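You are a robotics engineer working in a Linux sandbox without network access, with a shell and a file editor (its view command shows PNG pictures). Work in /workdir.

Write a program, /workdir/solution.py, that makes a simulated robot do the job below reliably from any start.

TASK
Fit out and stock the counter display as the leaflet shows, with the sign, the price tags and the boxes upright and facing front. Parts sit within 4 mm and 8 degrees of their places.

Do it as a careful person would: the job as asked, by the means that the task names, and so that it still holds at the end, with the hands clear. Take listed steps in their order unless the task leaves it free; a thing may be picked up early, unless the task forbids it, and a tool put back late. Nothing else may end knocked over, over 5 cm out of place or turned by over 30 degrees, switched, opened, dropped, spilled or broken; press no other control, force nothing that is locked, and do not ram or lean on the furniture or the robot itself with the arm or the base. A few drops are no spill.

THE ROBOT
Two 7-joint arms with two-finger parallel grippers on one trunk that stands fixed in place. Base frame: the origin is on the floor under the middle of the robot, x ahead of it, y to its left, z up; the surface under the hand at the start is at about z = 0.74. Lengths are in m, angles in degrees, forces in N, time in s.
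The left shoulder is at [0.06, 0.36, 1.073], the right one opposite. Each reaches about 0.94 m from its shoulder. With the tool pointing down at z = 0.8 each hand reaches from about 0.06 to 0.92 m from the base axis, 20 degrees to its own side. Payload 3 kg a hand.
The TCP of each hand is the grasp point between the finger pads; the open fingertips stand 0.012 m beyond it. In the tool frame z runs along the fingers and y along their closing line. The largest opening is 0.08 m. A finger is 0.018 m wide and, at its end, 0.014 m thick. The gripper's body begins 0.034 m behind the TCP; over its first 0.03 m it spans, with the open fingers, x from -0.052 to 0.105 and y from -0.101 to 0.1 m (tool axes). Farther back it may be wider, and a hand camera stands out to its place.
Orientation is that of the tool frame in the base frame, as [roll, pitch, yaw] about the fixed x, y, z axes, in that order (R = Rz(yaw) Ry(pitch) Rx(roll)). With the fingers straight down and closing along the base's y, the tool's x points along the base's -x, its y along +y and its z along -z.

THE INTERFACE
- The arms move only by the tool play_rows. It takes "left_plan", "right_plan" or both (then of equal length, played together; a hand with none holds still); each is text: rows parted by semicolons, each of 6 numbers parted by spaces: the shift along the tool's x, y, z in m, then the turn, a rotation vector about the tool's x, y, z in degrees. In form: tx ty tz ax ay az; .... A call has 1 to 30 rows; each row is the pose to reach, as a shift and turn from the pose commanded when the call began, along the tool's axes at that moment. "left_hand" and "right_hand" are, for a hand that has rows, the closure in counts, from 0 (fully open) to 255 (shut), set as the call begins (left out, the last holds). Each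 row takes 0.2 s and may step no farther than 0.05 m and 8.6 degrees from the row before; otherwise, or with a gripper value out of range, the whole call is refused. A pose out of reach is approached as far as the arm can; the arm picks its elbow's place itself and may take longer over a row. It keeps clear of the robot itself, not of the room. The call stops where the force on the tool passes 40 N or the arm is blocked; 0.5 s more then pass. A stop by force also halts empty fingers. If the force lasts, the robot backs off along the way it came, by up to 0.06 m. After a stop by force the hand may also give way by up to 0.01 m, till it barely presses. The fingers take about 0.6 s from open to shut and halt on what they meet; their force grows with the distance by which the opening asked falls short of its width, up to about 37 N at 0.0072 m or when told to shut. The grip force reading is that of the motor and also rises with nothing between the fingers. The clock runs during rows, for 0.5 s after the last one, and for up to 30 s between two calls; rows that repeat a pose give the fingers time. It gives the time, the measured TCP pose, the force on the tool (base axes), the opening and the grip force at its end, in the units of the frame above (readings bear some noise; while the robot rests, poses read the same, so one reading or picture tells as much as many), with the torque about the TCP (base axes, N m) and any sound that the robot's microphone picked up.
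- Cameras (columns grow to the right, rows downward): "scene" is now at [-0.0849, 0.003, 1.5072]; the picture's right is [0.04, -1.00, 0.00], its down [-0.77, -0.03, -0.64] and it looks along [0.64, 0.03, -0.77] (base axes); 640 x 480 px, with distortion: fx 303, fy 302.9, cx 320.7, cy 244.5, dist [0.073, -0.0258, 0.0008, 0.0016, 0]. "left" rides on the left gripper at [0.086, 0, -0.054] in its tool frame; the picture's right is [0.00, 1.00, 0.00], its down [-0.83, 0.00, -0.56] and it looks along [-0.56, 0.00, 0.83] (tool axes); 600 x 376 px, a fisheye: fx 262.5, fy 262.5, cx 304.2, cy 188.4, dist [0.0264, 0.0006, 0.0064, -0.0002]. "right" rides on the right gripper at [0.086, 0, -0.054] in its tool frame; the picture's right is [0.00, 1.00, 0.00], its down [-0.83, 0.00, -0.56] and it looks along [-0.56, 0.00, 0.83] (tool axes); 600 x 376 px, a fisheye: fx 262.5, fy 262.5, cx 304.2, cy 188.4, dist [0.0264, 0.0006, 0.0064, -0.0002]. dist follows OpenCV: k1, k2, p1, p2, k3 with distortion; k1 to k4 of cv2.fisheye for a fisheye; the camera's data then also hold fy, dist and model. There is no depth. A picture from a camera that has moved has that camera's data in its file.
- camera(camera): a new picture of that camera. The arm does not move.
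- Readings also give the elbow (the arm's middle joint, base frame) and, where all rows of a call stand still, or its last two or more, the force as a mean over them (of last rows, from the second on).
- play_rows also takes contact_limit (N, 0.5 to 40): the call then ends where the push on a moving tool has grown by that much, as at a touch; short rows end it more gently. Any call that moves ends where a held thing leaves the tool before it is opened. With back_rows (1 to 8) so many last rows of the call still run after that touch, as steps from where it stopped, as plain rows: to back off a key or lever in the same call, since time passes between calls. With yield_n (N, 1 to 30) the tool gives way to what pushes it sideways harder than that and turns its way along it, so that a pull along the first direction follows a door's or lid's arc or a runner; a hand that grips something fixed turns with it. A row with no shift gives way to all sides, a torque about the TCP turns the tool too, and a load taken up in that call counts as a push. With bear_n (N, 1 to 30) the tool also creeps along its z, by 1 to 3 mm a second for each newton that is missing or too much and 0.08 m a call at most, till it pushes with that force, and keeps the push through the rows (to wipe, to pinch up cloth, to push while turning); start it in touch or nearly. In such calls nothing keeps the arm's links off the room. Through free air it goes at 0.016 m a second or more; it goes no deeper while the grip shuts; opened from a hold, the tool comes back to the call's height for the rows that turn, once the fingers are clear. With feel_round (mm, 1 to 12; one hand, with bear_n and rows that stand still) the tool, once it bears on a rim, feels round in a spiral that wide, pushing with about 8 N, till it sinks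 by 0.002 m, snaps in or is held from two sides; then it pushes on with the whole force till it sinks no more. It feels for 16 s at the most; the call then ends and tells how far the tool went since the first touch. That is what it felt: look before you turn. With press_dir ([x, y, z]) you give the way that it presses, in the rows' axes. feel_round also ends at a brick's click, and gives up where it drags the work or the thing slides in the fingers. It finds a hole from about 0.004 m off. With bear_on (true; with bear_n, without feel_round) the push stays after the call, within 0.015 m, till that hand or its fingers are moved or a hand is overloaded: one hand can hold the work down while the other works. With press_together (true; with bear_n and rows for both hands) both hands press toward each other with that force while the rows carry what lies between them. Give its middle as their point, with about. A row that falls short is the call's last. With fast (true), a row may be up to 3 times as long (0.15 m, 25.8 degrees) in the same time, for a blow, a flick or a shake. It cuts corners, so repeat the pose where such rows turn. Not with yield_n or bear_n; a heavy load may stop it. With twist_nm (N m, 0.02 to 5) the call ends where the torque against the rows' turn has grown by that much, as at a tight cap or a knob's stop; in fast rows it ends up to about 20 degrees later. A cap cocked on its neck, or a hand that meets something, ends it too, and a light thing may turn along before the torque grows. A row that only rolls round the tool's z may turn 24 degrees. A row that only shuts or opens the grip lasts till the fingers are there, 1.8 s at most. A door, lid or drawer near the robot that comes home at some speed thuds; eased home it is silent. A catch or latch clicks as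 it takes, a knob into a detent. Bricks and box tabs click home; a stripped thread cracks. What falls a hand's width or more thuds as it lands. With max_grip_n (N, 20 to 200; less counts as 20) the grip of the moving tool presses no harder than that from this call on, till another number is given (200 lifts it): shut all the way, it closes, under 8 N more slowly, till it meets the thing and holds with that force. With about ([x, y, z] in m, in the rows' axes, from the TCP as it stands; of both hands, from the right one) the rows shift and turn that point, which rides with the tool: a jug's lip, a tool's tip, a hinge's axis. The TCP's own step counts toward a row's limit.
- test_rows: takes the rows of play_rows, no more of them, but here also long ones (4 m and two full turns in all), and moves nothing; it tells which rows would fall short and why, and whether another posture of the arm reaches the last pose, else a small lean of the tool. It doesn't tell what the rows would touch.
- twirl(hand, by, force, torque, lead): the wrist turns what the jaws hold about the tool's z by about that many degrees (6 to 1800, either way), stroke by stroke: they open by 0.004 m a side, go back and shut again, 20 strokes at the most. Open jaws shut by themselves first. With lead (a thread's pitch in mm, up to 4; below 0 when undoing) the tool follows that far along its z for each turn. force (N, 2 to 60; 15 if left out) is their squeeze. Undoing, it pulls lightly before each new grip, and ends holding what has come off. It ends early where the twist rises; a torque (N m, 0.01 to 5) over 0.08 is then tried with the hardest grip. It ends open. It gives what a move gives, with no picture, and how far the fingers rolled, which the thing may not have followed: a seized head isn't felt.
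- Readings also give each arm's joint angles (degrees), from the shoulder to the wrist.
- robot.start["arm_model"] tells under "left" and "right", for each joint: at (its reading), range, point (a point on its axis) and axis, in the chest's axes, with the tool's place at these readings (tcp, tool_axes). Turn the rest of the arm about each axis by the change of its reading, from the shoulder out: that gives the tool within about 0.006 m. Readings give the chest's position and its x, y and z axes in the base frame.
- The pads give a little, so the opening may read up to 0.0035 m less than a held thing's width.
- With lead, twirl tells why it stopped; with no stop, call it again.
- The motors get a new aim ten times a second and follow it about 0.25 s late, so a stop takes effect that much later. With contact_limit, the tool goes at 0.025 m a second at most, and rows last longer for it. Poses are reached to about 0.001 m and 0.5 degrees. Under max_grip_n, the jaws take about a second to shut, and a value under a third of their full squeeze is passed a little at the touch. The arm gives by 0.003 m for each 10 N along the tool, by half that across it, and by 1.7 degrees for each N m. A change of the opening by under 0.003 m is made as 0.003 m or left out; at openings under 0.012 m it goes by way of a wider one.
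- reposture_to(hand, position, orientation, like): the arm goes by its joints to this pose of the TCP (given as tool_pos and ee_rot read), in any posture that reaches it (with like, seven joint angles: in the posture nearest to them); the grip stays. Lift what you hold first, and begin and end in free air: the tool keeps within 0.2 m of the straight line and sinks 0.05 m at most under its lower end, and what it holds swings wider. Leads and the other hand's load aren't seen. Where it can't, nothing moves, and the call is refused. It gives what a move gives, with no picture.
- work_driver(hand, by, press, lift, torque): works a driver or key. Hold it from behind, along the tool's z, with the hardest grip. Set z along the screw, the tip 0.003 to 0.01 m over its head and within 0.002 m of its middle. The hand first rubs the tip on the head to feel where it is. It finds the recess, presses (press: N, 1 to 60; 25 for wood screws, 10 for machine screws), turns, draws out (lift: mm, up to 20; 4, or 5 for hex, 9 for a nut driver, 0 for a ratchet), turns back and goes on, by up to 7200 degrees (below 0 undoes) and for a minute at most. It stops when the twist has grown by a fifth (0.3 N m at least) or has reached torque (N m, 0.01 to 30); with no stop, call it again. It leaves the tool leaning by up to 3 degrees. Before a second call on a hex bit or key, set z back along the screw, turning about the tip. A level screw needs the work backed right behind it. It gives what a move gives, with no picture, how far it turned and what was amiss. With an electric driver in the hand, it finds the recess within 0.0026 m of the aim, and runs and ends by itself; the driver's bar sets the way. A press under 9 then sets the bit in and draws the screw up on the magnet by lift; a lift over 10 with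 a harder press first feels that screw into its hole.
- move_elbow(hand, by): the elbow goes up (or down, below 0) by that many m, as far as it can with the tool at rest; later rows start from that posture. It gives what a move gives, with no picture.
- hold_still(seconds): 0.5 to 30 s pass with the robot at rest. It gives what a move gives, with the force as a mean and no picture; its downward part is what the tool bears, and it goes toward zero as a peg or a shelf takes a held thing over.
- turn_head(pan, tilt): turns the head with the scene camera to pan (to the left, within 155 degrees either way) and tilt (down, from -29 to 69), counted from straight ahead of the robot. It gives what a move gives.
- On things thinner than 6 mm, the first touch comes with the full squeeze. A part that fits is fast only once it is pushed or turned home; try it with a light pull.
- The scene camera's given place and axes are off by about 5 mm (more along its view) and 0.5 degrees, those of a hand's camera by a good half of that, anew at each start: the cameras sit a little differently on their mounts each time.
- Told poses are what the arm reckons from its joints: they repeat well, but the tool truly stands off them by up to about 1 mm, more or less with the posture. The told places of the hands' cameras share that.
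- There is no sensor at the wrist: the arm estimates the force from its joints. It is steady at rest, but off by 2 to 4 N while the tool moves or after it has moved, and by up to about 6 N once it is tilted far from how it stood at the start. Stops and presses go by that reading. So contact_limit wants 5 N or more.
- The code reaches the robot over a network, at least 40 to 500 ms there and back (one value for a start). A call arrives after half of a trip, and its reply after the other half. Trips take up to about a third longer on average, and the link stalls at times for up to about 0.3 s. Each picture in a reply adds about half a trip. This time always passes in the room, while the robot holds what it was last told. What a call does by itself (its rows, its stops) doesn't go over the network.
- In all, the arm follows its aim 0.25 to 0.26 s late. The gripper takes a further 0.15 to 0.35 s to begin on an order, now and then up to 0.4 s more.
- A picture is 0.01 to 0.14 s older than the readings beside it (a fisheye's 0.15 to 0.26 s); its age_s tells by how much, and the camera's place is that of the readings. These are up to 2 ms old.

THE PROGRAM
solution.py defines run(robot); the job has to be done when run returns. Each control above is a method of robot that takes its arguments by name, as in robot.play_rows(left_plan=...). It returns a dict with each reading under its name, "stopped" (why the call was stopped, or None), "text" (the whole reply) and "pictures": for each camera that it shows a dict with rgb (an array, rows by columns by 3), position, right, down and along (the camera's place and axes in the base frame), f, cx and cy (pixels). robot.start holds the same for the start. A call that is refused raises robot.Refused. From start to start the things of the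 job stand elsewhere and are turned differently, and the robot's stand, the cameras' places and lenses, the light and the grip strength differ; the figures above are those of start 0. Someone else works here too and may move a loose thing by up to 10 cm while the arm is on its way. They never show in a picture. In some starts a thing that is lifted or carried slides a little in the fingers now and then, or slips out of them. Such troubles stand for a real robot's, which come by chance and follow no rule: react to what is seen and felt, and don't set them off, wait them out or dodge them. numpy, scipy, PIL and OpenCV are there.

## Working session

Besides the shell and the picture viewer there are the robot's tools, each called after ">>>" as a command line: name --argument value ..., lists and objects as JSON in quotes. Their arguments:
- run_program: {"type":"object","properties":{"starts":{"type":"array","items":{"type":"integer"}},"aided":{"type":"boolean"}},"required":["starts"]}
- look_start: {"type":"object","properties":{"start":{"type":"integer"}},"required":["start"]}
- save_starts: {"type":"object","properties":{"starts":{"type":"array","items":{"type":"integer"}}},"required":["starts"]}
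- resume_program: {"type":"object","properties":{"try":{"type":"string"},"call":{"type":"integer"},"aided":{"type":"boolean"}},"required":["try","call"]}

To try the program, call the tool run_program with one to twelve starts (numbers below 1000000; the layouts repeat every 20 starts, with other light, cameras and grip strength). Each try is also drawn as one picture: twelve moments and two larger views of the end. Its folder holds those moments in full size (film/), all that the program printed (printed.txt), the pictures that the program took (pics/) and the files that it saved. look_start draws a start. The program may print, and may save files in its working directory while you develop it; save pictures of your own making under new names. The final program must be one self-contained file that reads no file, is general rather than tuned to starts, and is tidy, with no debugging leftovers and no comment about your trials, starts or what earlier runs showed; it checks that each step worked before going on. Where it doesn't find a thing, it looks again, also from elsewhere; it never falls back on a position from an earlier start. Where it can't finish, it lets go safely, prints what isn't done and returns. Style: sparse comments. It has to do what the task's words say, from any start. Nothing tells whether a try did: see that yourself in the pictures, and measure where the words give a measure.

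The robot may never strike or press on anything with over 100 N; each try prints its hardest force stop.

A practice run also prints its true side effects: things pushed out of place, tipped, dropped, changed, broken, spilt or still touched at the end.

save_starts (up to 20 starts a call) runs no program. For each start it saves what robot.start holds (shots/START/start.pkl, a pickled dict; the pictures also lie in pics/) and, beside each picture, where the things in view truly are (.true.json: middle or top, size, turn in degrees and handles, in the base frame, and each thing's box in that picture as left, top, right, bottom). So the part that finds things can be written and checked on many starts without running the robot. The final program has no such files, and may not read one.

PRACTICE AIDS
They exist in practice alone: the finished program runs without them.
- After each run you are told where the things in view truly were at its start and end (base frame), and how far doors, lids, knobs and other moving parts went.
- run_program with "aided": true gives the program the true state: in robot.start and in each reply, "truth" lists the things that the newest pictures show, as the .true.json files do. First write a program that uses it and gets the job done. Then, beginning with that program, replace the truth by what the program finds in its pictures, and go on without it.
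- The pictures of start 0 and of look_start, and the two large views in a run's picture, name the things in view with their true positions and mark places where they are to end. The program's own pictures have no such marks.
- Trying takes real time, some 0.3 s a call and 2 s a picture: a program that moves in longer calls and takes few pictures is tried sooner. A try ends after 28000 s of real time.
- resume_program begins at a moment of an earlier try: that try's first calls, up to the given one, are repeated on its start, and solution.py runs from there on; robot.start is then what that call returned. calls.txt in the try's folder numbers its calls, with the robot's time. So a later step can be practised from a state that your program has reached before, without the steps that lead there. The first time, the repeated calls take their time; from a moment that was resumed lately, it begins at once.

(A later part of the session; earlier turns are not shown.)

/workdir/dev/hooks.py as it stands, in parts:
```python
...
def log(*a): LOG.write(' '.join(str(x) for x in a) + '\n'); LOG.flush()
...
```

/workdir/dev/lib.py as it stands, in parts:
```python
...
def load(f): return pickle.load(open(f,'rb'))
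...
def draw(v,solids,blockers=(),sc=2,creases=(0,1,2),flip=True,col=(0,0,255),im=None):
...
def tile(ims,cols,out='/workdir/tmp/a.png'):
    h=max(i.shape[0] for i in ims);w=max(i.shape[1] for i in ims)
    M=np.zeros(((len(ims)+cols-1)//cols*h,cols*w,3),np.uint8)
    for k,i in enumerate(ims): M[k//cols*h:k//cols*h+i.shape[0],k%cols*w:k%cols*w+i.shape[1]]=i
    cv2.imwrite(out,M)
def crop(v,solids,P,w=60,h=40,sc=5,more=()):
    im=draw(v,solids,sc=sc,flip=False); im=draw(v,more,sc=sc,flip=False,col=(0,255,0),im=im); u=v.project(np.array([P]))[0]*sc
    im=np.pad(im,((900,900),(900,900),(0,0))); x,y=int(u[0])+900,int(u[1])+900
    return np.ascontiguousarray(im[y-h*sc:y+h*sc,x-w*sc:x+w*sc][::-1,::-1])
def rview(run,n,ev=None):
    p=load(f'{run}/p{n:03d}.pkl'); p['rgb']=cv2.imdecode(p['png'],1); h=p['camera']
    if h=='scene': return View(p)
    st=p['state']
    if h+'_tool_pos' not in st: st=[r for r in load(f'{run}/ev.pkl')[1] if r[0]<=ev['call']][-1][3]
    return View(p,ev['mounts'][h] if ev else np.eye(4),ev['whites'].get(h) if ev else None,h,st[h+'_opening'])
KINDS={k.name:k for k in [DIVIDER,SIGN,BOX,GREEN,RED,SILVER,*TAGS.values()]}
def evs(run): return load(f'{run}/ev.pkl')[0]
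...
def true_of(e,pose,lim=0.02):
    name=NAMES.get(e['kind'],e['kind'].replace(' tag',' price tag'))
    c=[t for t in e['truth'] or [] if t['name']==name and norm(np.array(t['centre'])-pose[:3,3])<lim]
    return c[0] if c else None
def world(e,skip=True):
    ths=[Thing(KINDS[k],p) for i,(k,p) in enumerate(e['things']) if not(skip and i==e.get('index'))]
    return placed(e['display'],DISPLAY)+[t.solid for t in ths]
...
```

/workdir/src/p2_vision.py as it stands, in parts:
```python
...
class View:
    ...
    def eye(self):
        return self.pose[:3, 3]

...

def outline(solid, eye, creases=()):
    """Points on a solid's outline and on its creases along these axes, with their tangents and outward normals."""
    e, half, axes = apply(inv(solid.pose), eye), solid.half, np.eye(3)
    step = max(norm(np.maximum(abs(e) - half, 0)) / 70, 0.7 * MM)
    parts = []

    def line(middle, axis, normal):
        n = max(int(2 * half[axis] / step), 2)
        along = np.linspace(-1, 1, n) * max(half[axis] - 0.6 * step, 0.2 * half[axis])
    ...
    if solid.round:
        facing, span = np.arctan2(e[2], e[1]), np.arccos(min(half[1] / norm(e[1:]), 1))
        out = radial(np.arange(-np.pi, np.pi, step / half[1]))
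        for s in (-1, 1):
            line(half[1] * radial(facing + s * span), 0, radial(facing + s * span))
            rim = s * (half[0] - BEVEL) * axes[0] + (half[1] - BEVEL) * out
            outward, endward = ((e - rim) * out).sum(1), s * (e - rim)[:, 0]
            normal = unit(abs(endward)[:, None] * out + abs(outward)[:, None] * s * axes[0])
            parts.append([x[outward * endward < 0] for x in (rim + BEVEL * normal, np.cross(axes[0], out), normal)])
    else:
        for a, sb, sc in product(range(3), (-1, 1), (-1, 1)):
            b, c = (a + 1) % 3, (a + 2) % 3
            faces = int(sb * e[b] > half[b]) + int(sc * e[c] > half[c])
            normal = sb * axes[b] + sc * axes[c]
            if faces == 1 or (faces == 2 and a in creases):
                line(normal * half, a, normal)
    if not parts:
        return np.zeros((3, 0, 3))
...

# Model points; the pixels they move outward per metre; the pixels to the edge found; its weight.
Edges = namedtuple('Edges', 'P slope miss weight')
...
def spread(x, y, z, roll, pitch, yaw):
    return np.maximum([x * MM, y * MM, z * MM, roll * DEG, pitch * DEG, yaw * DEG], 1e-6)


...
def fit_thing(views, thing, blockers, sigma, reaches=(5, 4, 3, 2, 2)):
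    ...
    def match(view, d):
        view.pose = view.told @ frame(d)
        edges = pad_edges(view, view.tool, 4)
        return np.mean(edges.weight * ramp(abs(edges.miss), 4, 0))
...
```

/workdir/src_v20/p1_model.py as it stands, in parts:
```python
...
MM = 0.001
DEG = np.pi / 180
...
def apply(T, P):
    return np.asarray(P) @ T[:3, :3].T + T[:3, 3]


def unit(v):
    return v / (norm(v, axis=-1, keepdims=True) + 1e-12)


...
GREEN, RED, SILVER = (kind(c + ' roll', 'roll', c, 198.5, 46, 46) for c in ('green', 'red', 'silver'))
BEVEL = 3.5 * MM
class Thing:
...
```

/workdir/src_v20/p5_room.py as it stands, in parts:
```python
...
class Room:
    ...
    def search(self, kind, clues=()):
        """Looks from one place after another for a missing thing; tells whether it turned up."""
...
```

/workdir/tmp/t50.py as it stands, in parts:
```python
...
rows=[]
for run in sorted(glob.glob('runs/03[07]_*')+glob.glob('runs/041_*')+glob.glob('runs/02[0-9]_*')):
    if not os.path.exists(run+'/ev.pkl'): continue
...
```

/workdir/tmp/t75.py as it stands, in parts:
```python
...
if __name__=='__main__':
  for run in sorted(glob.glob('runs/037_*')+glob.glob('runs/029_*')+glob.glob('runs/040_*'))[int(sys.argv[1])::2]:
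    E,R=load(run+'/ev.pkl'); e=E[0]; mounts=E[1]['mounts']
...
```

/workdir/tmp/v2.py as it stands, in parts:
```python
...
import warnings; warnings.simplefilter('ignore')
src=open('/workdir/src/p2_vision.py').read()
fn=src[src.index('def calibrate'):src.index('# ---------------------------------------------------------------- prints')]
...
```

```bash
cd /workdir; cat > tmp/t52.py <<'E'
import re,glob,numpy as np,collections
np.set_printoptions(precision=2,suppress=True,linewidth=170)
def vec(s): return np.array([float(x) for x in s.split()])
D=collections.defaultdict(list)
for run in sorted(glob.glob('runs/02[4-9]*')+glob.glob('runs/030*')+glob.glob('runs/037*')+glob.glob('runs/041*')):
    try: L=open(run+'/log.txt').read().split('\n')
    except: continue
    head='';pre=None
    for i,l in enumerate(L):
        if re.match(r'[a-z ,]+: [lr] c',l): head=l
        m=re.match(r'  (pre|again|near) p\d+ #\d+ sup(\S+) \[([^\]]*)\] e(\S+) true\[([^\]]*)\]',l)
        if not m: continue
        if m.group(1)!='near': pre=m; continue
        if pre is None or i+3>=len(L) or not any(x.startswith('  gripped') for x in L[i+1:i+3]): continue
        kind=head.split(',')[0].split(':')[0].replace('top ','')
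        if 'roll' not in kind and 'box' not in kind: continue
        s=float(re.search(r' s(\S+)',head.split(':')[1]).group(1))
        D[kind].append((vec(pre.group(5))[0],float(pre.group(4)),vec(m.group(3))[0],float(m.group(4)),vec(m.group(5))[0],s,float(m.group(2)),run[5:]))
for k,v in D.items():
    A=np.array([x[:7] for x in v]); A=A[abs(A[:,0])<8]
    print(k,len(A),'pre sd %.2f'%A[:,0].std())
    for lo,hi in((0,0.5),(0.5,0.7),(0.7,0.85),(0.85,1.1)):
        B=A[(A[:,3]>=lo)&(A[:,3]<hi)]
        if len(B)<3: continue
        c=(B[:,0]@B[:,2])/(B[:,2]@B[:,2])
        print('  near ends',lo,hi,'n',len(B),'pre rms %.2f max %.1f near rms %.2f max %.1f coef %.2f -> rms %.2f max %.1f'%(np.sqrt((B[:,0]**2).mean()),abs(B[:,0]).max(),np.sqrt((B[:,4]**2).mean()),abs(B[:,4]).max(),c,np.sqrt(((B[:,0]-c*B[:,2])**2).mean()),abs(B[:,0]-c*B[:,2]).max()))
    for x in v:
        if 1.9<abs(x[0])<8 or abs(x[2])>2: print('     pre err %.1f e%.2f  near shift %.1f e%.2f err %.1f s%.0f sup%.2f %s'%x)
E
python3 tmp/t52.py
```

```text
box 182 pre sd 0.62
  near ends 0.5 0.7 n 26 pre rms 0.68 max 1.7 near rms 0.80 max 1.8 coef 0.20 -> rms 0.67 max 1.7
  near ends 0.7 0.85 n 55 pre rms 0.76 max 1.6 near rms 0.99 max 2.5 coef -0.29 -> rms 0.74 max 1.6
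  near ends 0.85 1.1 n 101 pre rms 0.81 max 2.0 near rms 1.26 max 3.7 coef 0.10 -> rms 0.80 max 2.1
     pre err -2.0 e0.98  near shift 0.6 e1.00 err -2.6 s-40 sup0.95 024_start86
     pre err -1.7 e0.98  near shift -4.2 e0.97 err 2.6 s-83 sup0.73 024_start91
     pre err 0.1 e0.98  near shift -3.4 e0.97 err 3.5 s-84 sup0.75 024_start93
     pre err -0.8 e1.00  near shift -4.5 e0.97 err 3.7 s-89 sup0.77 029_start106
     pre err -0.4 e0.96  near shift -3.5 e0.97 err 3.1 s-83 sup0.71 041_start129
     pre err -0.3 e0.95  near shift -3.6 e0.94 err 3.3 s-87 sup0.73 041_start132
     pre err -0.7 e0.98  near shift -2.6 e0.91 err 2.0 s-77 sup0.72 041_start137
red roll 57 pre sd 1.53
  near ends 0 0.5 n 4 pre rms 0.57 max 0.8 near rms 3.53 max 4.1 coef -0.05 -> rms 0.54 max 1.0
  near ends 0.85 1.1 n 49 pre rms 1.80 max 3.7 near rms 1.63 max 3.9 coef 1.10 -> rms 1.64 max 3.8
     pre err -2.9 e1.00  near shift 0.0 e0.91 err -2.8 s53 sup0.76 024_start86
     pre err -0.0 e1.00  near shift -2.9 e0.50 err 2.9 s24 sup0.84 024_start86
     pre err -4.9 e0.95  near shift -0.4 e0.83 err -4.0 s-51 sup0.69 024_start92
     pre err -0.5 e1.00  near shift 3.6 e0.42 err -4.1 s27 sup0.75 024_start92
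     pre err -2.0 e0.99  near shift -0.0 e0.93 err -2.0 s51 sup0.79 024_start94
     pre err -0.4 e1.00  near shift 3.3 e0.35 err -3.7 s25 sup0.80 024_start94
     pre err -2.5 e1.00  near shift 0.2 e0.88 err -2.6 s50 sup0.81 024_start98
     pre err -0.6 e1.00  near shift 3.8 e0.69 err -4.4 s25 sup0.77 024_start98
     pre err -3.4 e1.00  near shift -0.3 e0.89 err -3.0 s-70 sup0.89 029_start108
     pre err -2.0 e1.00  near shift 0.1 e1.00 err -2.1 s72 sup0.87 029_start110
     pre err -3.7 e1.00  near shift 0.1 e0.89 err -3.4 s52 sup0.65 037_start112
     pre err -0.5 e1.00  near shift 3.3 e0.44 err -3.8 s22 sup0.76 037_start112
     pre err -3.2 e1.00  near shift -1.3 e0.94 err -1.9 s69 sup0.81 037_start117
     pre err -2.8 e1.00  near shift -0.3 e0.88 err -2.0 s48 sup0.61 037_start119
     pre err -3.5 e0.55  near shift -2.1 e0.93 err -1.4 s66 sup0.82 037_start123
     pre err 2.8 e1.00  near shift 0.6 e0.88 err 2.2 s-52 sup0.83 037_start128
     pre err -3.6 e0.51  near shift -3.1 e0.93 err -0.6 s65 sup0.80 041_start130
     pre err -2.5 e1.00  near shift -0.2 e0.94 err -2.2 s70 sup0.81 041_start131
     pre err -2.2 e1.00  near shift -0.2 e0.86 err -1.6 s49 sup0.59 041_start132
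     pre err 0.8 e1.00  near shift 3.1 e0.34 err -2.2 s30 sup0.76 041_start132
     pre err -3.7 e1.00  near shift -0.3 e0.93 err -3.3 s48 sup0.91 041_start134
     pre err -2.8 e1.00  near shift 0.3 e0.91 err -3.9 s70 sup0.73 041_start136
silver roll 128 pre sd 0.76
  near ends 0 0.5 n 25 pre rms 0.68 max 1.4 near rms 2.85 max 4.1 coef -0.14 -> rms 0.59 max 1.2
  near ends 0.5 0.7 n 12 pre rms 0.78 max 1.5 near rms 1.45 max 3.8 coef -0.19 -> rms 0.75 max 1.1
  near ends 0.7 0.85 n 12 pre rms 0.82 max 1.8 near rms 0.98 max 1.9 coef -0.19 -> rms 0.81 max 1.8
  near ends 0.85 1.1 n 79 pre rms 0.89 max 2.6 near rms 1.07 max 2.4 coef -0.59 -> rms 0.86 max 2.7
     pre err -1.4 e1.00  near shift 2.6 e0.45 err -4.1 s-23 sup0.74 024_start84
     pre err -0.8 e1.00  near shift 2.1 e0.31 err -2.9 s-24 sup0.85 024_start85
     pre err -2.6 e1.00  near shift -0.2 e1.00 err -2.4 s-23 sup0.92 024_start86
     pre err -2.2 e1.00  near shift 0.2 e0.89 err -2.4 s-70 sup0.95 024_start89
     pre err -1.5 e1.00  near shift 2.3 e0.53 err -3.8 s-23 sup0.85 024_start91
     pre err -0.3 e1.00  near shift 3.1 e0.38 err -3.3 s-26 sup0.83 024_start92
     pre err -0.3 e1.00  near shift 2.7 e0.31 err -3.0 s-23 sup0.83 024_start93
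     pre err -0.7 e1.00  near shift 2.7 e0.31 err -3.5 s-27 sup0.79 024_start98
     pre err -0.8 e1.00  near shift 3.0 e0.39 err -3.8 s-23 sup0.79 024_start99
     pre err -0.1 e0.76  near shift -3.3 e0.17 err 3.3 s-25 sup0.82 029_start102
     pre err -0.3 e0.72  near shift -3.3 e0.38 err 2.9 s-25 sup0.79 029_start105
     pre err 0.2 e0.97  near shift 2.1 e0.57 err -2.0 s27 sup0.82 029_start111
     pre err 1.4 e0.76  near shift -2.6 e0.31 err 4.0 s-25 sup0.89 037_start114
     pre err 0.4 e1.00  near shift 2.6 e0.32 err -2.3 s-23 sup0.79 037_start115
     pre err -0.2 e1.00  near shift 2.4 e0.27 err -2.6 s-23 sup0.80 037_start117
     pre err 0.1 e1.00  near shift 2.2 e0.15 err -2.1 s-23 sup0.68 037_start118
     pre err -0.1 e1.00  near shift 2.1 e0.32 err -2.2 s-22 sup0.71 037_start123
     pre err -1.1 e1.00  near shift 2.1 e0.39 err -3.2 s-23 sup0.77 037_start127
     pre err -0.2 e1.00  near shift 3.0 e0.22 err -3.1 s26 sup0.64 037_start128
     pre err 0.8 e1.00  near shift 3.0 e0.41 err -2.2 s-25 sup0.81 041_start131
     pre err -0.9 e1.00  near shift 2.2 e0.36 err -3.1 s-25 sup0.68 041_start132
     pre err -0.8 e1.00  near shift 2.2 e0.36 err -3.0 s-24 sup0.82 041_start134
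     pre err -0.1 e0.95  near shift -2.2 e0.41 err 2.1 s-25 sup0.91 041_start143
     pre err -0.4 e0.95  near shift 2.8 e0.36 err -3.2 s23 sup0.68 041_start147
```

```bash
cd /workdir; for r in 041_start134 041_start136 041_start131 037_start112; do grep -A12 -E "^red roll" runs/$r/log.txt | grep -E "^red|pre|near|gripped|post|off" | cut -c1-150; echo; done; python3 - <<'E'
import pickle
E,R=pickle.load(open('/workdir/runs/041_start134/ev.pkl','rb'))
for t in E[-1]['truth']: print(t['name'],t['size'],t['centre'])
E
```

```text
red roll, back: r c6.2 s68 cam+1 ln0 rl27 rel[-6 11] t=952
   #501 reposture_to right [12.0, 0.6, -26.0, 140.5, 0.6, 38.8, -14.6]
  pre p98 #503 sup0.93 [-1.3 -0.4 -0.1 0.0 0.0 -0.0] e1.00 
  near p99 #506 sup0.82 [0.1 0.3 -0.1 -0.0 -0.0 -0.0] e0.89 
  gripped p100 #512 op41.7 F[-0.9 -1.3 -0.2]  d[0.0 0.0 0.0 -0.0 -0.0 0.0]
  post p103 #525 sup0.74 [1.2 0.3 0.0 -0.0 0.3 -0.2] e1.00 
red roll, front: r c3.3 s48 cam+1 ln-0 rl15 rel[-4 7] t=1007
  pre p104 #527 sup0.95 [-0.9 0.4 -0.1 0.0 -0.1 -0.1] e1.00 true[-3.7 87.0 0.3] y4 t75
  near p105 #532 sup0.91 [-0.3 -0.3 -0.1 0.0 0.0 0.0] e0.93 true[-3.3 87.3 0.5] y4 t75
  gripped p106 #538 op41.7 F[-2.7 -1.5 0.0] true[-3.6 86.5 0.3] y4 t75 d[-0.0 -0.0 0.0 -0.0 -0.0 -0.0]
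  post p109 #551 sup0.80 [-1.0 1.1 0.0 0.0 0.3 -0.1] e1.00 
  note p109 #551 off [-0.9 1.1 0.0 -0.0 0.3 -0.1] 
red roll, top: r c2.2 s23 cam+1 ln-1 rl11 rel[-0 7] t=1203
   #614 reposture_to right [-24.0, -0.8, 31.2, 141.7, 1.0, 39.1, 5.7]
  pre p122 #616 sup0.88 [-1.0 -0.4 -0.1 -0.0 -0.1 -0.1] e1.00 true[-1.0 -0.5 0.3] y-0 t75
  near p123 #622 sup0.87 [0.1 -0.2 -0.1 0.0 0.0 0.0] e1.00 true[-1.1 -0.3 0.4] y-0 t75
  gripped p124 #628 op41.7 F[-1.0 -1.4 1.3] true[-0.9 -0.4 0.4] y-0 t75 d[-0.0 0.0 0.0 -0.0 0.0 0.0]
   #640 reposture_to right [25.1, 15.6, -0.3, 110.3, -0.2, 54.2, -64.4]

red roll, back: r c6.4 s70 cam+1 ln-0 rl28 rel[-3 11] t=1026
  pre p104 #498 sup0.96 [-1.5 0.1 -0.2 0.0 -0.2 -0.1] e1.00 true[-2.8 87.7 0.4] y4 t75
  near p105 #504 sup0.73 [0.3 0.5 -0.1 0.0 -0.0 -0.6] e0.91 true[-3.9 87.1 0.5] y4 t75
  gripped p106 #510 op41.9 F[-2.0 0.1 0.7] true[-2.9 87.9 0.4] y4 t75 d[0.0 0.0 0.0 0.0 0.0 0.0]
  post p109 #524 sup0.74 [0.0 0.2 0.1 0.0 0.2 0.0] e1.00 
  note p109 #524 off [0.2 0.3 0.1 0.0 0.2 0.0] 
red roll, front: r c3.4 s50 cam+1 ln-0 rl13 rel[-5 8] t=1110
  pre p110 #526 sup0.93 [-2.1 -0.5 -0.1 -0.0 -0.0 0.0] e1.00 true[0.3 -0.2 0.3] y-0 t75
  near p111 #532 sup0.90 [-0.1 0.3 -0.1 -0.0 0.0 -0.1] e0.93 true[0.4 -0.5 0.4] y-0 t75
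  gripped p112 #538 op41.9 F[-0.3 0.7 0.9] true[0.2 -0.9 0.3] y-0 t75 d[0.0 0.0 0.0 -0.0 -0.0 0.0]
  post p115 #551 sup0.90 [-0.8 0.3 0.1 0.0 0.3 -0.1] e1.00 true[0.5 0.4 0.2] y0 t77
  note p115 #551 off [-0.7 0.4 0.1 0.0 0.3 -0.1] true[-0.2 0.8 0.3] y0 t77
red roll, top: r c2.4 s26 cam+1 ln-0 rl11 rel[-0 7] t=1321
  pre p128 #611 sup0.91 [-1.2 -0.4 -0.0 0.0 -0.0 -0.0] e1.00 
  near p129 #617 sup0.79 [2.9 0.1 -0.1 0.0 -0.0 0.0] e0.50 
  gripped p130 #623 op41.9 F[-1.4 1.3 0.2]  d[0.0 0.0 0.0 0.0 -0.0 0.0]
  post p133 #636 sup0.76 [0.5 -0.9 -0.1 0.0 -0.1 -0.0] e0.97 true[-0.8 -31.4 -33.6] y0 t81
  note p133 #636 off [0.6 -0.9 -0.1 0.0 -0.1 -0.0] true[-0.2 -32.3 -33.7] y0 t81

red roll, back: r c6.2 s70 cam+1 ln0 rl27 rel[-6 8] t=1251
  pre p118 #612 sup0.97 [-2.6 -0.3 -0.1 0.0 -0.0 -0.0] e1.00 true[-2.5 87.9 0.3] y4 t75
  near p119 #618 sup0.81 [-0.2 0.3 -0.1 0.0 0.0 0.0] e0.94 true[-2.2 87.7 0.4] y4 t75
  gripped p120 #624 op41.5 F[1.0 0.1 0.6] true[-2.6 88.2 0.4] y4 t75 d[0.0 0.0 0.0 0.0 0.0 -0.0]
  post p123 #637 sup0.57 [-1.4 1.6 0.1 0.0 0.2 0.1] e1.00 
  note p124 #639 off [-1.4 1.4 0.1 0.0 0.1 0.1] 
red roll, front: r c3.3 s49 cam+1 ln0 rl9 rel[-6 8] t=1313
  pre p125 #642 sup0.91 [-2.7 -0.7 -0.0 -0.0 0.1 -0.0] e1.00 true[0.6 -0.1 0.3] y-0 t75
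  near p127 #647 sup0.85 [0.1 -0.2 -0.2 0.0 -0.0 -0.0] e0.89 true[0.5 0.0 -0.1] y-0 t75
  gripped p128 #650 op41.5 F[1.4 -1.0 0.4] true[0.4 -0.1 -0.3] y-0 t75 d[0.0 -0.0 0.0 0.0 -0.0 -0.0]
  post p131 #663 sup0.92 [-0.7 0.6 0.1 0.0 0.3 -0.4] e1.00 true[0.2 -0.5 0.3] y-0 t65
  note p131 #663 off [-0.7 0.6 0.1 0.0 0.3 -0.4] true[-0.5 0.2 0.3] y-1 t65
red roll, top: r c2.4 s23 cam+1 ln0 rl12 rel[0 6] t=1521
  pre p144 #724 sup0.94 [-1.7 -0.5 -0.0 0.0 -0.1 0.0] e1.00 
  near p145 #730 sup0.75 [2.8 -0.1 -0.2 0.0 0.0 0.1] e0.74 
  gripped p146 #736 op41.5 F[1.0 -0.1 0.9]  d[0.0 -0.0 0.0 0.0 0.0 0.0]
  post p149 #749 sup0.75 [0.8 -0.2 0.1 -0.0 0.2 -0.1] e0.95 true[-1.3 -31.6 -33.7] y0 t66
  note p149 #749 off [0.9 -0.2 0.1 -0.0 0.2 -0.1] true[-0.5 -31.8 -33.7] y0 t66

red roll, back: r c6.7 s71 cam+1 ln-0 rl28 rel[-3 6] t=986
  pre p99 #485 sup0.92 [-0.9 0.0 -0.1 0.0 0.0 0.1] e1.00 
  near p100 #491 sup0.74 [-0.0 -0.4 -0.1 -0.0 -0.0 -0.1] e0.94 
  gripped p101 #497 op42.4 F[-3.2 0.3 1.2]  d[0.0 0.0 0.0 0.0 -0.0 0.0]
  post p104 #511 sup0.93 [-0.4 -0.2 -0.0 -0.0 0.1 -0.0] e0.97 
  note p104 #511 off [-0.3 -0.2 -0.0 -0.0 0.1 -0.0] 
red roll, front: r c3.3 s52 cam+1 ln-0 rl17 rel[-5 5] t=1047
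  pre p105 #513 sup0.96 [-0.7 0.0 -0.1 0.0 0.1 -0.0] e1.00 true[-3.7 86.7 0.3] y4 t75
  near p106 #519 sup0.65 [0.1 0.0 -0.1 -0.0 -0.0 0.3] e0.89 true[-3.4 86.7 0.4] y4 t75
  gripped p107 #525 op42.2 F[-1.6 -2.5 1.3] true[-3.7 87.0 0.3] y4 t75 d[0.0 -0.0 0.0 0.0 0.0 0.0]
  post p110 #538 sup0.94 [-0.3 1.3 0.0 -0.0 0.1 -0.1] e1.00 
  note p110 #538 off [-0.2 1.3 0.0 -0.0 0.1 -0.1] 
red roll, top: r c2.6 s22 cam+1 ln-1 rl11 rel[1 7] t=1262
  pre p123 #601 sup0.85 [-1.5 -0.1 -0.1 -0.0 -0.1 -0.1] e1.00 true[-0.5 -0.3 0.3] y0 t75
  near p124 #607 sup0.76 [3.3 0.1 -0.1 0.0 0.0 0.1] e0.44 true[-3.8 -0.4 0.4] y0 t75
  gripped p125 #612 op42.4 F[-0.5 0.4 0.3] true[-0.5 -1.1 0.3] y0 t75 d[0.0 0.0 0.0 -0.0 0.0 0.0]
  post p128 #625 sup0.72 [-0.8 -0.5 0.0 -0.0 0.1 -0.5] e0.97 true[0.4 -0.2 0.3] y0 t62
  note p128 #625 off [-0.7 -0.6 0.0 -0.0 0.1 -0.5] true[-0.3 -0.8 0.3] y-0 t62

counter display [0.444, 0.307, 0.115] [0.691, 0.01, 0.797]
white price tag [0.072, 0.003, 0.058] [0.546, 0.126, 0.777]
red price tag [0.072, 0.003, 0.058] [0.543, -0.1, 0.777]
yellow price tag [0.072, 0.003, 0.058] [0.694, 0.123, 0.838]
green price tag [0.072, 0.003, 0.058] [0.69, -0.102, 0.838]
shelf divider [0.11, 0.004, 0.068] [0.765, 0.009, 0.859]
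shelf divider [0.11, 0.004, 0.068] [0.617, 0.011, 0.798]
header sign [0.2, 0.003, 0.15] [0.838, 0.007, 0.9]
mini cling film roll [0.2, 0.046, 0.046] [0.619, 0.123, 0.82]
mini cling film roll [0.2, 0.046, 0.046] [0.587, 0.124, 0.787]
mini cling film roll [0.2, 0.046, 0.046] [0.651, 0.123, 0.787]
mini cling film box [0.2, 0.045, 0.045] [0.737, 0.122, 0.892]
mini cling film box [0.2, 0.045, 0.045] [0.737, 0.122, 0.847]
mini cling film box [0.2, 0.045, 0.045] [0.799, 0.121, 0.892]
mini cling film box [0.2, 0.045, 0.045] [0.798, 0.121, 0.847]
snack bag roll [0.2, 0.046, 0.046] [0.615, -0.101, 0.82]
```

```bash
cd /workdir; sed -i 's/        s=float(re.search/        if abs(vec(pre.group(5))[1])>10: continue\n        s=float(re.search/' tmp/t52.py; python3 tmp/t52.py | grep -v 'e0.[1-4][0-9] err'; cat > tmp/t53.py <<'E'
exec(open('/workdir/dev/lib.py').read())
ims=[]
for run,pic in (('runs/041_start130',102),('runs/037_start123',None)):
    E=evs(run)
    if pic is None:
        i=[k for k,e in enumerate(E) if e.get('place')=='red roll, back'][0]; pic=[e for e in E[i:] if e['what']=='pre'][0]['pic']
    e=[e for e in E if e['pic']==pic and e['what']=='pre'][0]
    v=rview(run,pic,e); T=e['fit'][0]; t=true_of(e,T); G=T.copy(); G[:3,3]=t['centre']
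    s=Thing(RED,T).solid; g=Thing(RED,G).solid
    ims.append(draw(v,[s],sc=1))
    for x in (-0.1,0.1): ims.append(crop(v,[s],apply(T,[x,0,0]),w=60,h=37,sc=5,more=[g]))
tile(ims,3)
E
python3 tmp/t53.py
```

```text
box 182 pre sd 0.62
  near ends 0.5 0.7 n 26 pre rms 0.68 max 1.7 near rms 0.80 max 1.8 coef 0.20 -> rms 0.67 max 1.7
  near ends 0.7 0.85 n 55 pre rms 0.76 max 1.6 near rms 0.99 max 2.5 coef -0.29 -> rms 0.74 max 1.6
  near ends 0.85 1.1 n 101 pre rms 0.81 max 2.0 near rms 1.26 max 3.7 coef 0.10 -> rms 0.80 max 2.1
     pre err -2.0 e0.98  near shift 0.6 e1.00 err -2.6 s-40 sup0.95 024_start86
     pre err -1.7 e0.98  near shift -4.2 e0.97 err 2.6 s-83 sup0.73 024_start91
     pre err 0.1 e0.98  near shift -3.4 e0.97 err 3.5 s-84 sup0.75 024_start93
     pre err -0.8 e1.00  near shift -4.5 e0.97 err 3.7 s-89 sup0.77 029_start106
     pre err -0.4 e0.96  near shift -3.5 e0.97 err 3.1 s-83 sup0.71 041_start129
     pre err -0.3 e0.95  near shift -3.6 e0.94 err 3.3 s-87 sup0.73 041_start132
     pre err -0.7 e0.98  near shift -2.6 e0.91 err 2.0 s-77 sup0.72 041_start137
red roll 43 pre sd 1.23
  near ends 0 0.5 n 4 pre rms 0.57 max 0.8 near rms 3.53 max 4.1 coef -0.05 -> rms 0.54 max 1.0
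  near ends 0.85 1.1 n 37 pre rms 1.39 max 3.6 near rms 1.15 max 2.2 coef 1.04 -> rms 1.14 max 2.2
     pre err -0.0 e1.00  near shift -2.9 e0.50 err 2.9 s24 sup0.84 024_start86
     pre err -0.6 e1.00  near shift 3.8 e0.69 err -4.4 s25 sup0.77 024_start98
     pre err -2.0 e1.00  near shift 0.1 e1.00 err -2.1 s72 sup0.87 029_start110
     pre err -3.2 e1.00  near shift -1.3 e0.94 err -1.9 s69 sup0.81 037_start117
     pre err -3.5 e0.55  near shift -2.1 e0.93 err -1.4 s66 sup0.82 037_start123
     pre err 2.8 e1.00  near shift 0.6 e0.88 err 2.2 s-52 sup0.83 037_start128
     pre err -3.6 e0.51  near shift -3.1 e0.93 err -0.6 s65 sup0.80 041_start130
silver roll 128 pre sd 0.76
  near ends 0 0.5 n 25 pre rms 0.68 max 1.4 near rms 2.85 max 4.1 coef -0.14 -> rms 0.59 max 1.2
  near ends 0.5 0.7 n 12 pre rms 0.78 max 1.5 near rms 1.45 max 3.8 coef -0.19 -> rms 0.75 max 1.1
  near ends 0.7 0.85 n 12 pre rms 0.82 max 1.8 near rms 0.98 max 1.9 coef -0.19 -> rms 0.81 max 1.8
  near ends 0.85 1.1 n 79 pre rms 0.89 max 2.6 near rms 1.07 max 2.4 coef -0.59 -> rms 0.86 max 2.7
     pre err -2.6 e1.00  near shift -0.2 e1.00 err -2.4 s-23 sup0.92 024_start86
     pre err -2.2 e1.00  near shift 0.2 e0.89 err -2.4 s-70 sup0.95 024_start89
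     pre err -1.5 e1.00  near shift 2.3 e0.53 err -3.8 s-23 sup0.85 024_start91
     pre err 0.2 e0.97  near shift 2.1 e0.57 err -2.0 s27 sup0.82 029_start111
```

View /workdir/tmp/a.png

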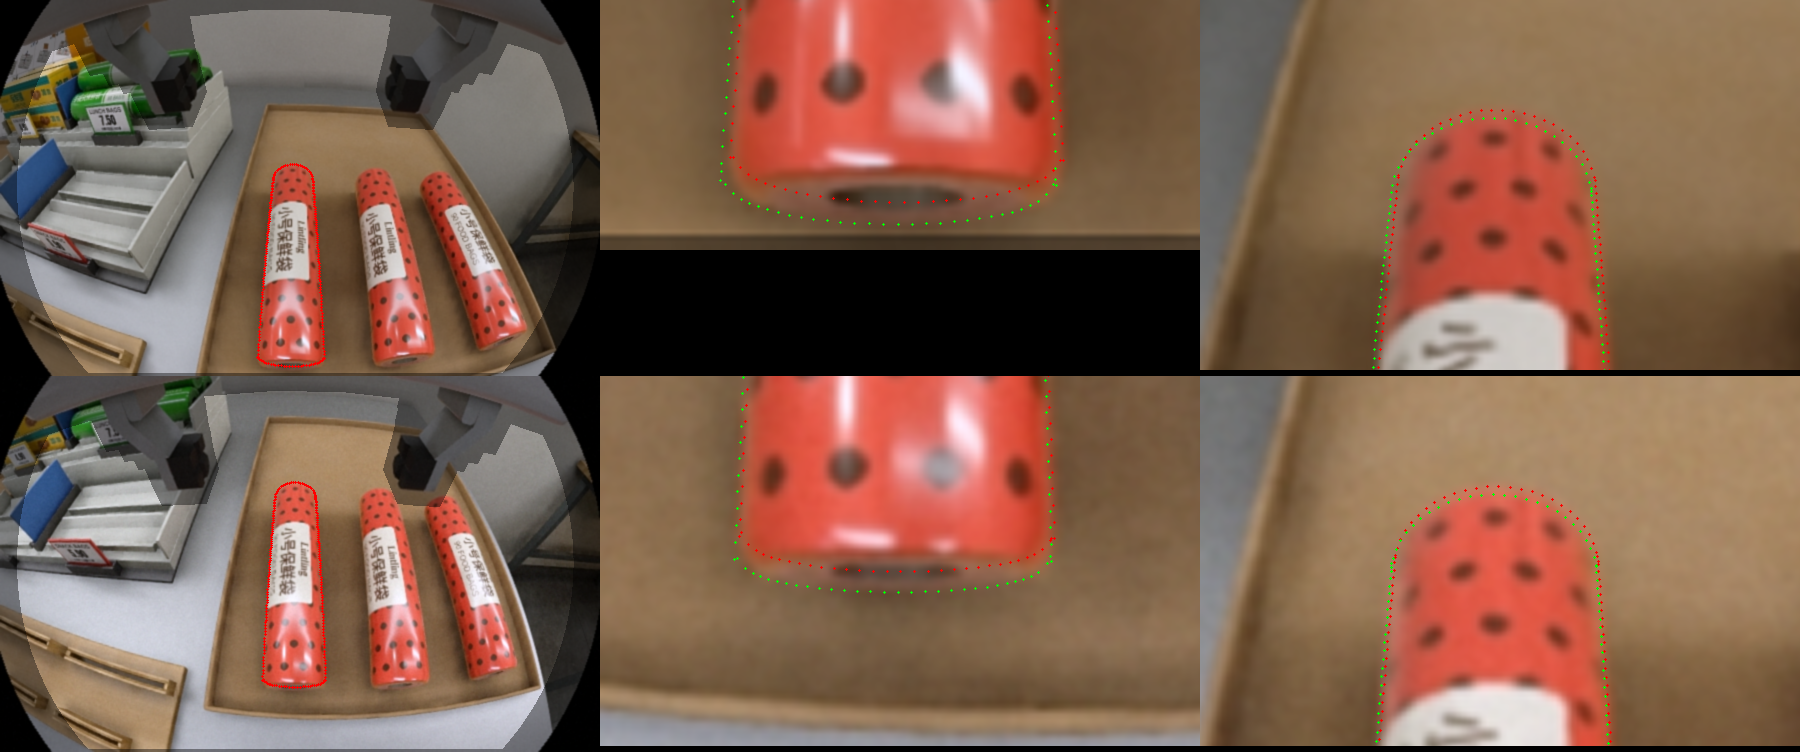

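```bash
cd /workdir; cat > tmp/t54.py <<'E'
exec(open('/workdir/dev/lib.py').read())
import collections
ims=collections.defaultdict(list)
for run in sorted(glob.glob('runs/041_*')):
    E=evs(run); pre=None
    for e in E:
        if e['what']=='pre': pre=e
        if e['what']=='near' and 'roll' in e['kind']:
            v=rview(run,e['pic'],e); T=e['pose']; eye=apply(inv(T),v.eye); s=np.sign(eye[0])
            key=(e['kind'],abs(eye[0])>0.125)
            if abs(eye[0])<0.1 or len(ims[key])>=3 or any(r==run for r,_ in ims[key]): continue
            im=crop(v,[Thing(KINDS[e['kind']],T).solid],apply(T,[s*0.099,0,0.005]),w=100,h=60,sc=2)
            cv2.putText(im,'%s %.0f'%(run[-3:],abs(eye[0])/MM),(5,20),0,0.6,(255,255,255),2)
            ims[key].append((run,im))
tile([im for k in sorted(ims) for _,im in (ims[k]*3)[:3]],3)
print({k:len(v) for k,v in ims.items()})
E
python3 tmp/t54.py
```

```text
{('green roll', np.True_): 3, ('red roll', np.True_): 3, ('silver roll', np.True_): 3, ('red roll', np.False_): 3, ('silver roll', np.False_): 3, ('green roll', np.False_): 3}
```

View /workdir/tmp/a.png

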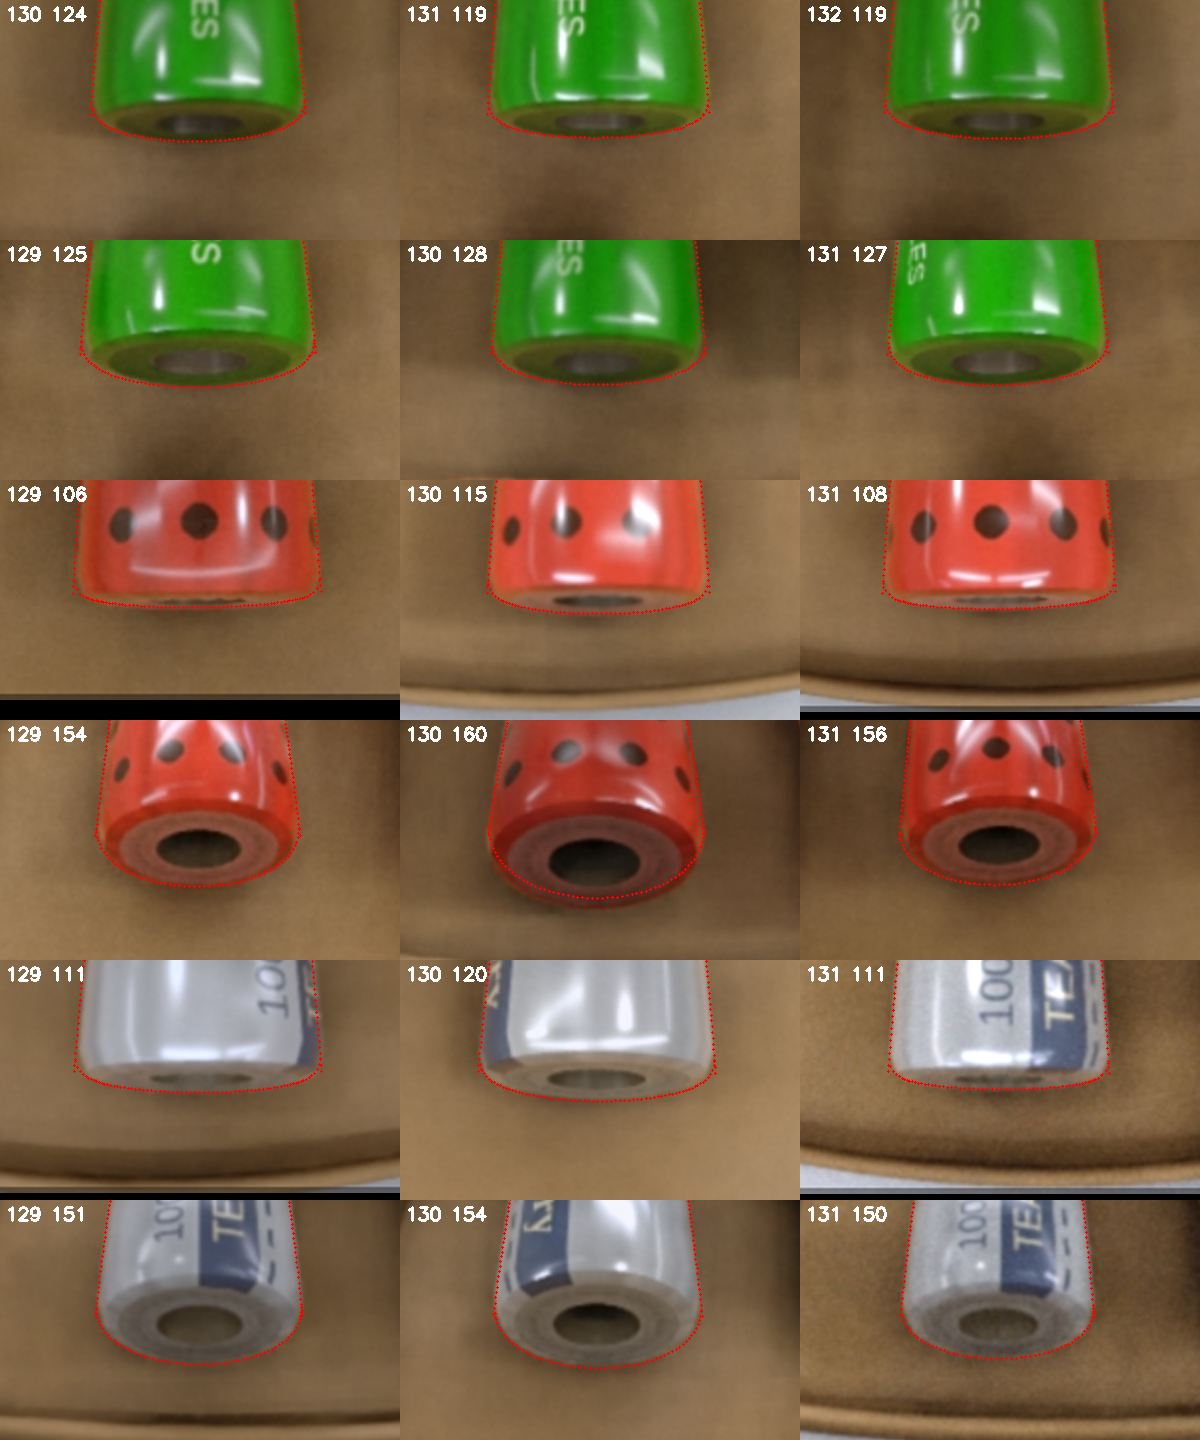

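```bash
cd /workdir; cat > tmp/t55.py <<'E'
exec(open('/workdir/dev/lib.py').read())
import collections,inspect
src=open('/workdir/src/p2_vision.py').read()
a=src.index('def outline'); b=src.index('# Model points; the pixels')
base=src[a:b]
old="            parts.append([x[outward * endward < 0] for x in (rim + BEVEL * normal, np.cross(axes[0], out), normal)])\n"
assert old in base
def variant(mode,c):
    if mode=='cur': return base
    new=old if mode=='both' else old.replace('outward * endward < 0','(outward > 0) & (endward < 0)') if mode=='crease' else old.replace('outward * endward < 0','(outward * endward < 0) & ((endward < 0) | (endward > 0.3 * norm(e[1:])))')
    new+="            parts.append([x[(outward > 0) & (endward > 0)] for x in (s * (half[0] - %f * MM) * axes[0] + half[1] * out, np.cross(axes[0], out), s * axes[0] + 0 * out)])\n"%c
    return base.replace(old,new)
cases=[]
for run in sorted(glob.glob('runs/041_*')+glob.glob('runs/037_*')):
    for e in evs(run):
        if e['what'] in('pre','near','post','again') and e['kind'] in('red roll','silver roll'):
            t=true_of(e,e['pose'],0.012)
            if not t: continue
            cases.append((run,e,np.array(t['centre'])))
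print(len(cases))
res=collections.defaultdict(list)
V=[('cur',0),('both',1),('both',2),('crease',1),('crease',2),('wide',1.5)]
fs={}
for m in V:
    exec(variant(*m)); fs[m]=outline
for run,e,c in cases:
    v=rview(run,e['pic'],e); th=Thing(KINDS[e['kind']],e['pose']); eye=apply(inv(th.pose),v.eye)
    if abs(eye[0])<0.096: continue
    s=np.sign(eye[0]); ang=np.arctan2(abs(eye[0])-0.096,norm(eye[1:]))/DEG
    for m in V:
        outline=fs[m]
        f=fit_thing([v],th,world(e),spread(1.5,2,0.3,0,0,1),(10,7,4,3,2)) if e['what']=='near' else fit_thing([v],th,world(e),spread(4,4,0.5,0,0.5,3))
        res[(e['kind'][:3],'near' if e['what']=='near' else 'far',ang>17,m)].append((s*apply(inv(f.pose),c)[0]/MM,f.ends,f.support))
for k in sorted(res):
    A=np.array(res[k]); print(k,len(A),'mean %.2f sd %.2f max %.1f ends %.2f min %.2f sup %.2f'%(A[:,0].mean(),A[:,0].std(),abs(A[:,0]).max(),A[:,1].mean(),A[:,1].min(),A[:,2].mean()))
E
python3 tmp/t55.py
```

```text
310
('red', 'far', np.False_, ('both', 1)) 7 mean -0.09 sd 1.32 max 2.2 ends 0.71 min 0.52 sup 0.81
('red', 'far', np.False_, ('both', 2)) 7 mean -0.29 sd 2.22 max 4.2 ends 0.67 min 0.45 sup 0.80
('red', 'far', np.False_, ('crease', 1)) 7 mean -0.67 sd 1.33 max 2.7 ends 0.89 min 0.82 sup 0.86
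('red', 'far', np.False_, ('crease', 2)) 7 mean -1.49 sd 1.23 max 3.1 ends 0.82 min 0.64 sup 0.83
('red', 'far', np.False_, ('cur', 0)) 7 mean 1.45 sd 2.04 max 4.2 ends 0.71 min 0.43 sup 0.83
('red', 'far', np.False_, ('wide', 1.5)) 7 mean -1.08 sd 1.29 max 3.0 ends 0.89 min 0.82 sup 0.86
('red', 'near', np.False_, ('both', 1)) 4 mean 0.02 sd 0.83 max 1.3 ends 0.54 min 0.41 sup 0.80
('red', 'near', np.False_, ('both', 2)) 4 mean 0.16 sd 0.95 max 1.3 ends 0.64 min 0.57 sup 0.82
('red', 'near', np.False_, ('crease', 1)) 4 mean -1.83 sd 1.04 max 3.4 ends 0.64 min 0.56 sup 0.83
('red', 'near', np.False_, ('crease', 2)) 4 mean -2.56 sd 1.32 max 4.3 ends 0.58 min 0.44 sup 0.81
('red', 'near', np.False_, ('cur', 0)) 4 mean 2.08 sd 1.79 max 4.7 ends 0.64 min 0.23 sup 0.80
('red', 'near', np.False_, ('wide', 1.5)) 4 mean -2.07 sd 1.32 max 3.8 ends 0.60 min 0.54 sup 0.83
('red', 'near', np.True_, ('both', 1)) 21 mean -0.33 sd 1.65 max 3.9 ends 0.57 min 0.40 sup 0.78
('red', 'near', np.True_, ('both', 2)) 21 mean -0.45 sd 1.94 max 4.9 ends 0.57 min 0.44 sup 0.78
('red', 'near', np.True_, ('crease', 1)) 21 mean -3.01 sd 1.94 max 5.8 ends 0.43 min 0.25 sup 0.79
('red', 'near', np.True_, ('crease', 2)) 21 mean -3.16 sd 2.71 max 6.7 ends 0.41 min 0.11 sup 0.78
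('red', 'near', np.True_, ('cur', 0)) 21 mean 0.10 sd 0.98 max 2.2 ends 0.85 min 0.11 sup 0.86
('red', 'near', np.True_, ('wide', 1.5)) 21 mean -0.39 sd 1.79 max 4.4 ends 0.56 min 0.40 sup 0.78
('sil', 'far', np.False_, ('both', 1)) 14 mean -0.79 sd 0.75 max 1.5 ends 0.70 min 0.59 sup 0.87
('sil', 'far', np.False_, ('both', 2)) 14 mean -1.16 sd 0.73 max 2.6 ends 0.51 min 0.31 sup 0.82
('sil', 'far', np.False_, ('crease', 1)) 14 mean -1.62 sd 1.11 max 2.9 ends 0.78 min 0.65 sup 0.91
('sil', 'far', np.False_, ('crease', 2)) 14 mean -2.48 sd 1.00 max 3.8 ends 0.65 min 0.46 sup 0.89
('sil', 'far', np.False_, ('cur', 0)) 14 mean -0.48 sd 0.84 max 1.3 ends 0.82 min 0.65 sup 0.92
('sil', 'far', np.False_, ('wide', 1.5)) 14 mean -2.01 sd 1.04 max 3.3 ends 0.73 min 0.54 sup 0.91
('sil', 'near', np.False_, ('both', 1)) 25 mean -0.24 sd 0.54 max 1.5 ends 0.61 min 0.28 sup 0.80
('sil', 'near', np.False_, ('both', 2)) 25 mean -1.17 sd 0.90 max 2.5 ends 0.36 min 0.23 sup 0.74
('sil', 'near', np.False_, ('crease', 1)) 25 mean -0.32 sd 0.53 max 1.6 ends 0.86 min 0.69 sup 0.85
('sil', 'near', np.False_, ('crease', 2)) 25 mean -1.31 sd 0.53 max 2.5 ends 0.84 min 0.64 sup 0.85
('sil', 'near', np.False_, ('cur', 0)) 25 mean 2.24 sd 1.38 max 4.5 ends 0.46 min 0.16 sup 0.78
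('sil', 'near', np.False_, ('wide', 1.5)) 25 mean -0.81 sd 0.53 max 2.1 ends 0.84 min 0.64 sup 0.85
('sil', 'near', np.True_, ('both', 1)) 43 mean 0.38 sd 0.93 max 2.1 ends 0.50 min 0.16 sup 0.81
('sil', 'near', np.True_, ('both', 2)) 43 mean 0.30 sd 1.13 max 3.0 ends 0.51 min 0.24 sup 0.81
('sil', 'near', np.True_, ('crease', 1)) 43 mean -0.76 sd 0.75 max 2.4 ends 0.58 min 0.29 sup 0.87
('sil', 'near', np.True_, ('crease', 2)) 43 mean -1.72 sd 0.75 max 3.4 ends 0.57 min 0.32 sup 0.86
('sil', 'near', np.True_, ('cur', 0)) 43 mean 0.69 sd 0.68 max 1.9 ends 0.87 min 0.30 sup 0.92
('sil', 'near', np.True_, ('wide', 1.5)) 43 mean 0.29 sd 1.07 max 2.6 ends 0.50 min 0.16 sup 0.81
```

```bash
cd /workdir; python3 - <<'E'
s=open('tmp/t55.py').read()
s=s.replace("    if mode=='cur': return base\n","""    if mode=='cur': return base
    if mode=='flat': return base.replace("            normal = unit(abs(endward)","            endward = np.where(endward < %f * norm(e[1:]), np.minimum(endward, -1e-6), endward)\\n            normal = unit(abs(endward)"%c)
""").replace("V=[('cur',0),('both',1),('both',2),('crease',1),('crease',2),('wide',1.5)]","V=[('cur',0),('flat',0.3),('flat',0.42)]").replace("ang>17","int(ang>17)+int(ang>23)")
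open('tmp/t55.py','w').write(s)
E
python3 tmp/t55.py
```

```text
310
('red', 'far', 0, ('cur', 0)) 7 mean 1.45 sd 2.04 max 4.2 ends 0.71 min 0.43 sup 0.83
('red', 'far', 0, ('flat', 0.3)) 7 mean 1.09 sd 1.07 max 2.7 ends 0.91 min 0.78 sup 0.87
('red', 'far', 0, ('flat', 0.42)) 7 mean 1.09 sd 1.07 max 2.7 ends 0.91 min 0.78 sup 0.87
('red', 'near', 0, ('cur', 0)) 4 mean 2.08 sd 1.79 max 4.7 ends 0.64 min 0.23 sup 0.80
('red', 'near', 0, ('flat', 0.3)) 4 mean 0.15 sd 1.39 max 2.1 ends 0.78 min 0.67 sup 0.86
('red', 'near', 0, ('flat', 0.42)) 4 mean 0.15 sd 1.39 max 2.1 ends 0.78 min 0.67 sup 0.86
('red', 'near', 1, ('cur', 0)) 4 mean 0.82 sd 0.82 max 2.2 ends 0.92 min 0.91 sup 0.87
('red', 'near', 1, ('flat', 0.3)) 4 mean 0.82 sd 0.82 max 2.2 ends 0.92 min 0.91 sup 0.87
('red', 'near', 1, ('flat', 0.42)) 4 mean -0.12 sd 0.79 max 1.2 ends 0.68 min 0.66 sup 0.83
('red', 'near', 2, ('cur', 0)) 17 mean -0.07 sd 0.94 max 1.8 ends 0.83 min 0.11 sup 0.86
('red', 'near', 2, ('flat', 0.3)) 17 mean -0.07 sd 0.94 max 1.8 ends 0.83 min 0.11 sup 0.86
('red', 'near', 2, ('flat', 0.42)) 17 mean -0.07 sd 0.94 max 1.8 ends 0.83 min 0.11 sup 0.86
('sil', 'far', 0, ('cur', 0)) 14 mean -0.48 sd 0.84 max 1.3 ends 0.82 min 0.65 sup 0.92
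('sil', 'far', 0, ('flat', 0.3)) 14 mean -0.81 sd 1.42 max 2.2 ends 0.82 min 0.26 sup 0.93
('sil', 'far', 0, ('flat', 0.42)) 14 mean -0.81 sd 1.42 max 2.2 ends 0.82 min 0.26 sup 0.93
('sil', 'near', 0, ('cur', 0)) 25 mean 2.24 sd 1.38 max 4.5 ends 0.46 min 0.16 sup 0.78
('sil', 'near', 0, ('flat', 0.3)) 25 mean 1.33 sd 0.50 max 2.1 ends 0.97 min 0.83 sup 0.87
('sil', 'near', 0, ('flat', 0.42)) 25 mean 1.33 sd 0.50 max 2.1 ends 0.97 min 0.83 sup 0.87
('sil', 'near', 1, ('cur', 0)) 19 mean 0.53 sd 0.66 max 1.9 ends 0.85 min 0.30 sup 0.88
('sil', 'near', 1, ('flat', 0.3)) 19 mean 0.53 sd 0.66 max 1.9 ends 0.85 min 0.30 sup 0.88
('sil', 'near', 1, ('flat', 0.42)) 19 mean 1.51 sd 1.06 max 3.4 ends 0.60 min 0.05 sup 0.85
('sil', 'near', 2, ('cur', 0)) 24 mean 0.82 sd 0.67 max 1.8 ends 0.89 min 0.59 sup 0.94
('sil', 'near', 2, ('flat', 0.3)) 24 mean 0.82 sd 0.67 max 1.8 ends 0.89 min 0.59 sup 0.94
('sil', 'near', 2, ('flat', 0.42)) 24 mean 0.82 sd 0.67 max 1.8 ends 0.89 min 0.59 sup 0.94
```

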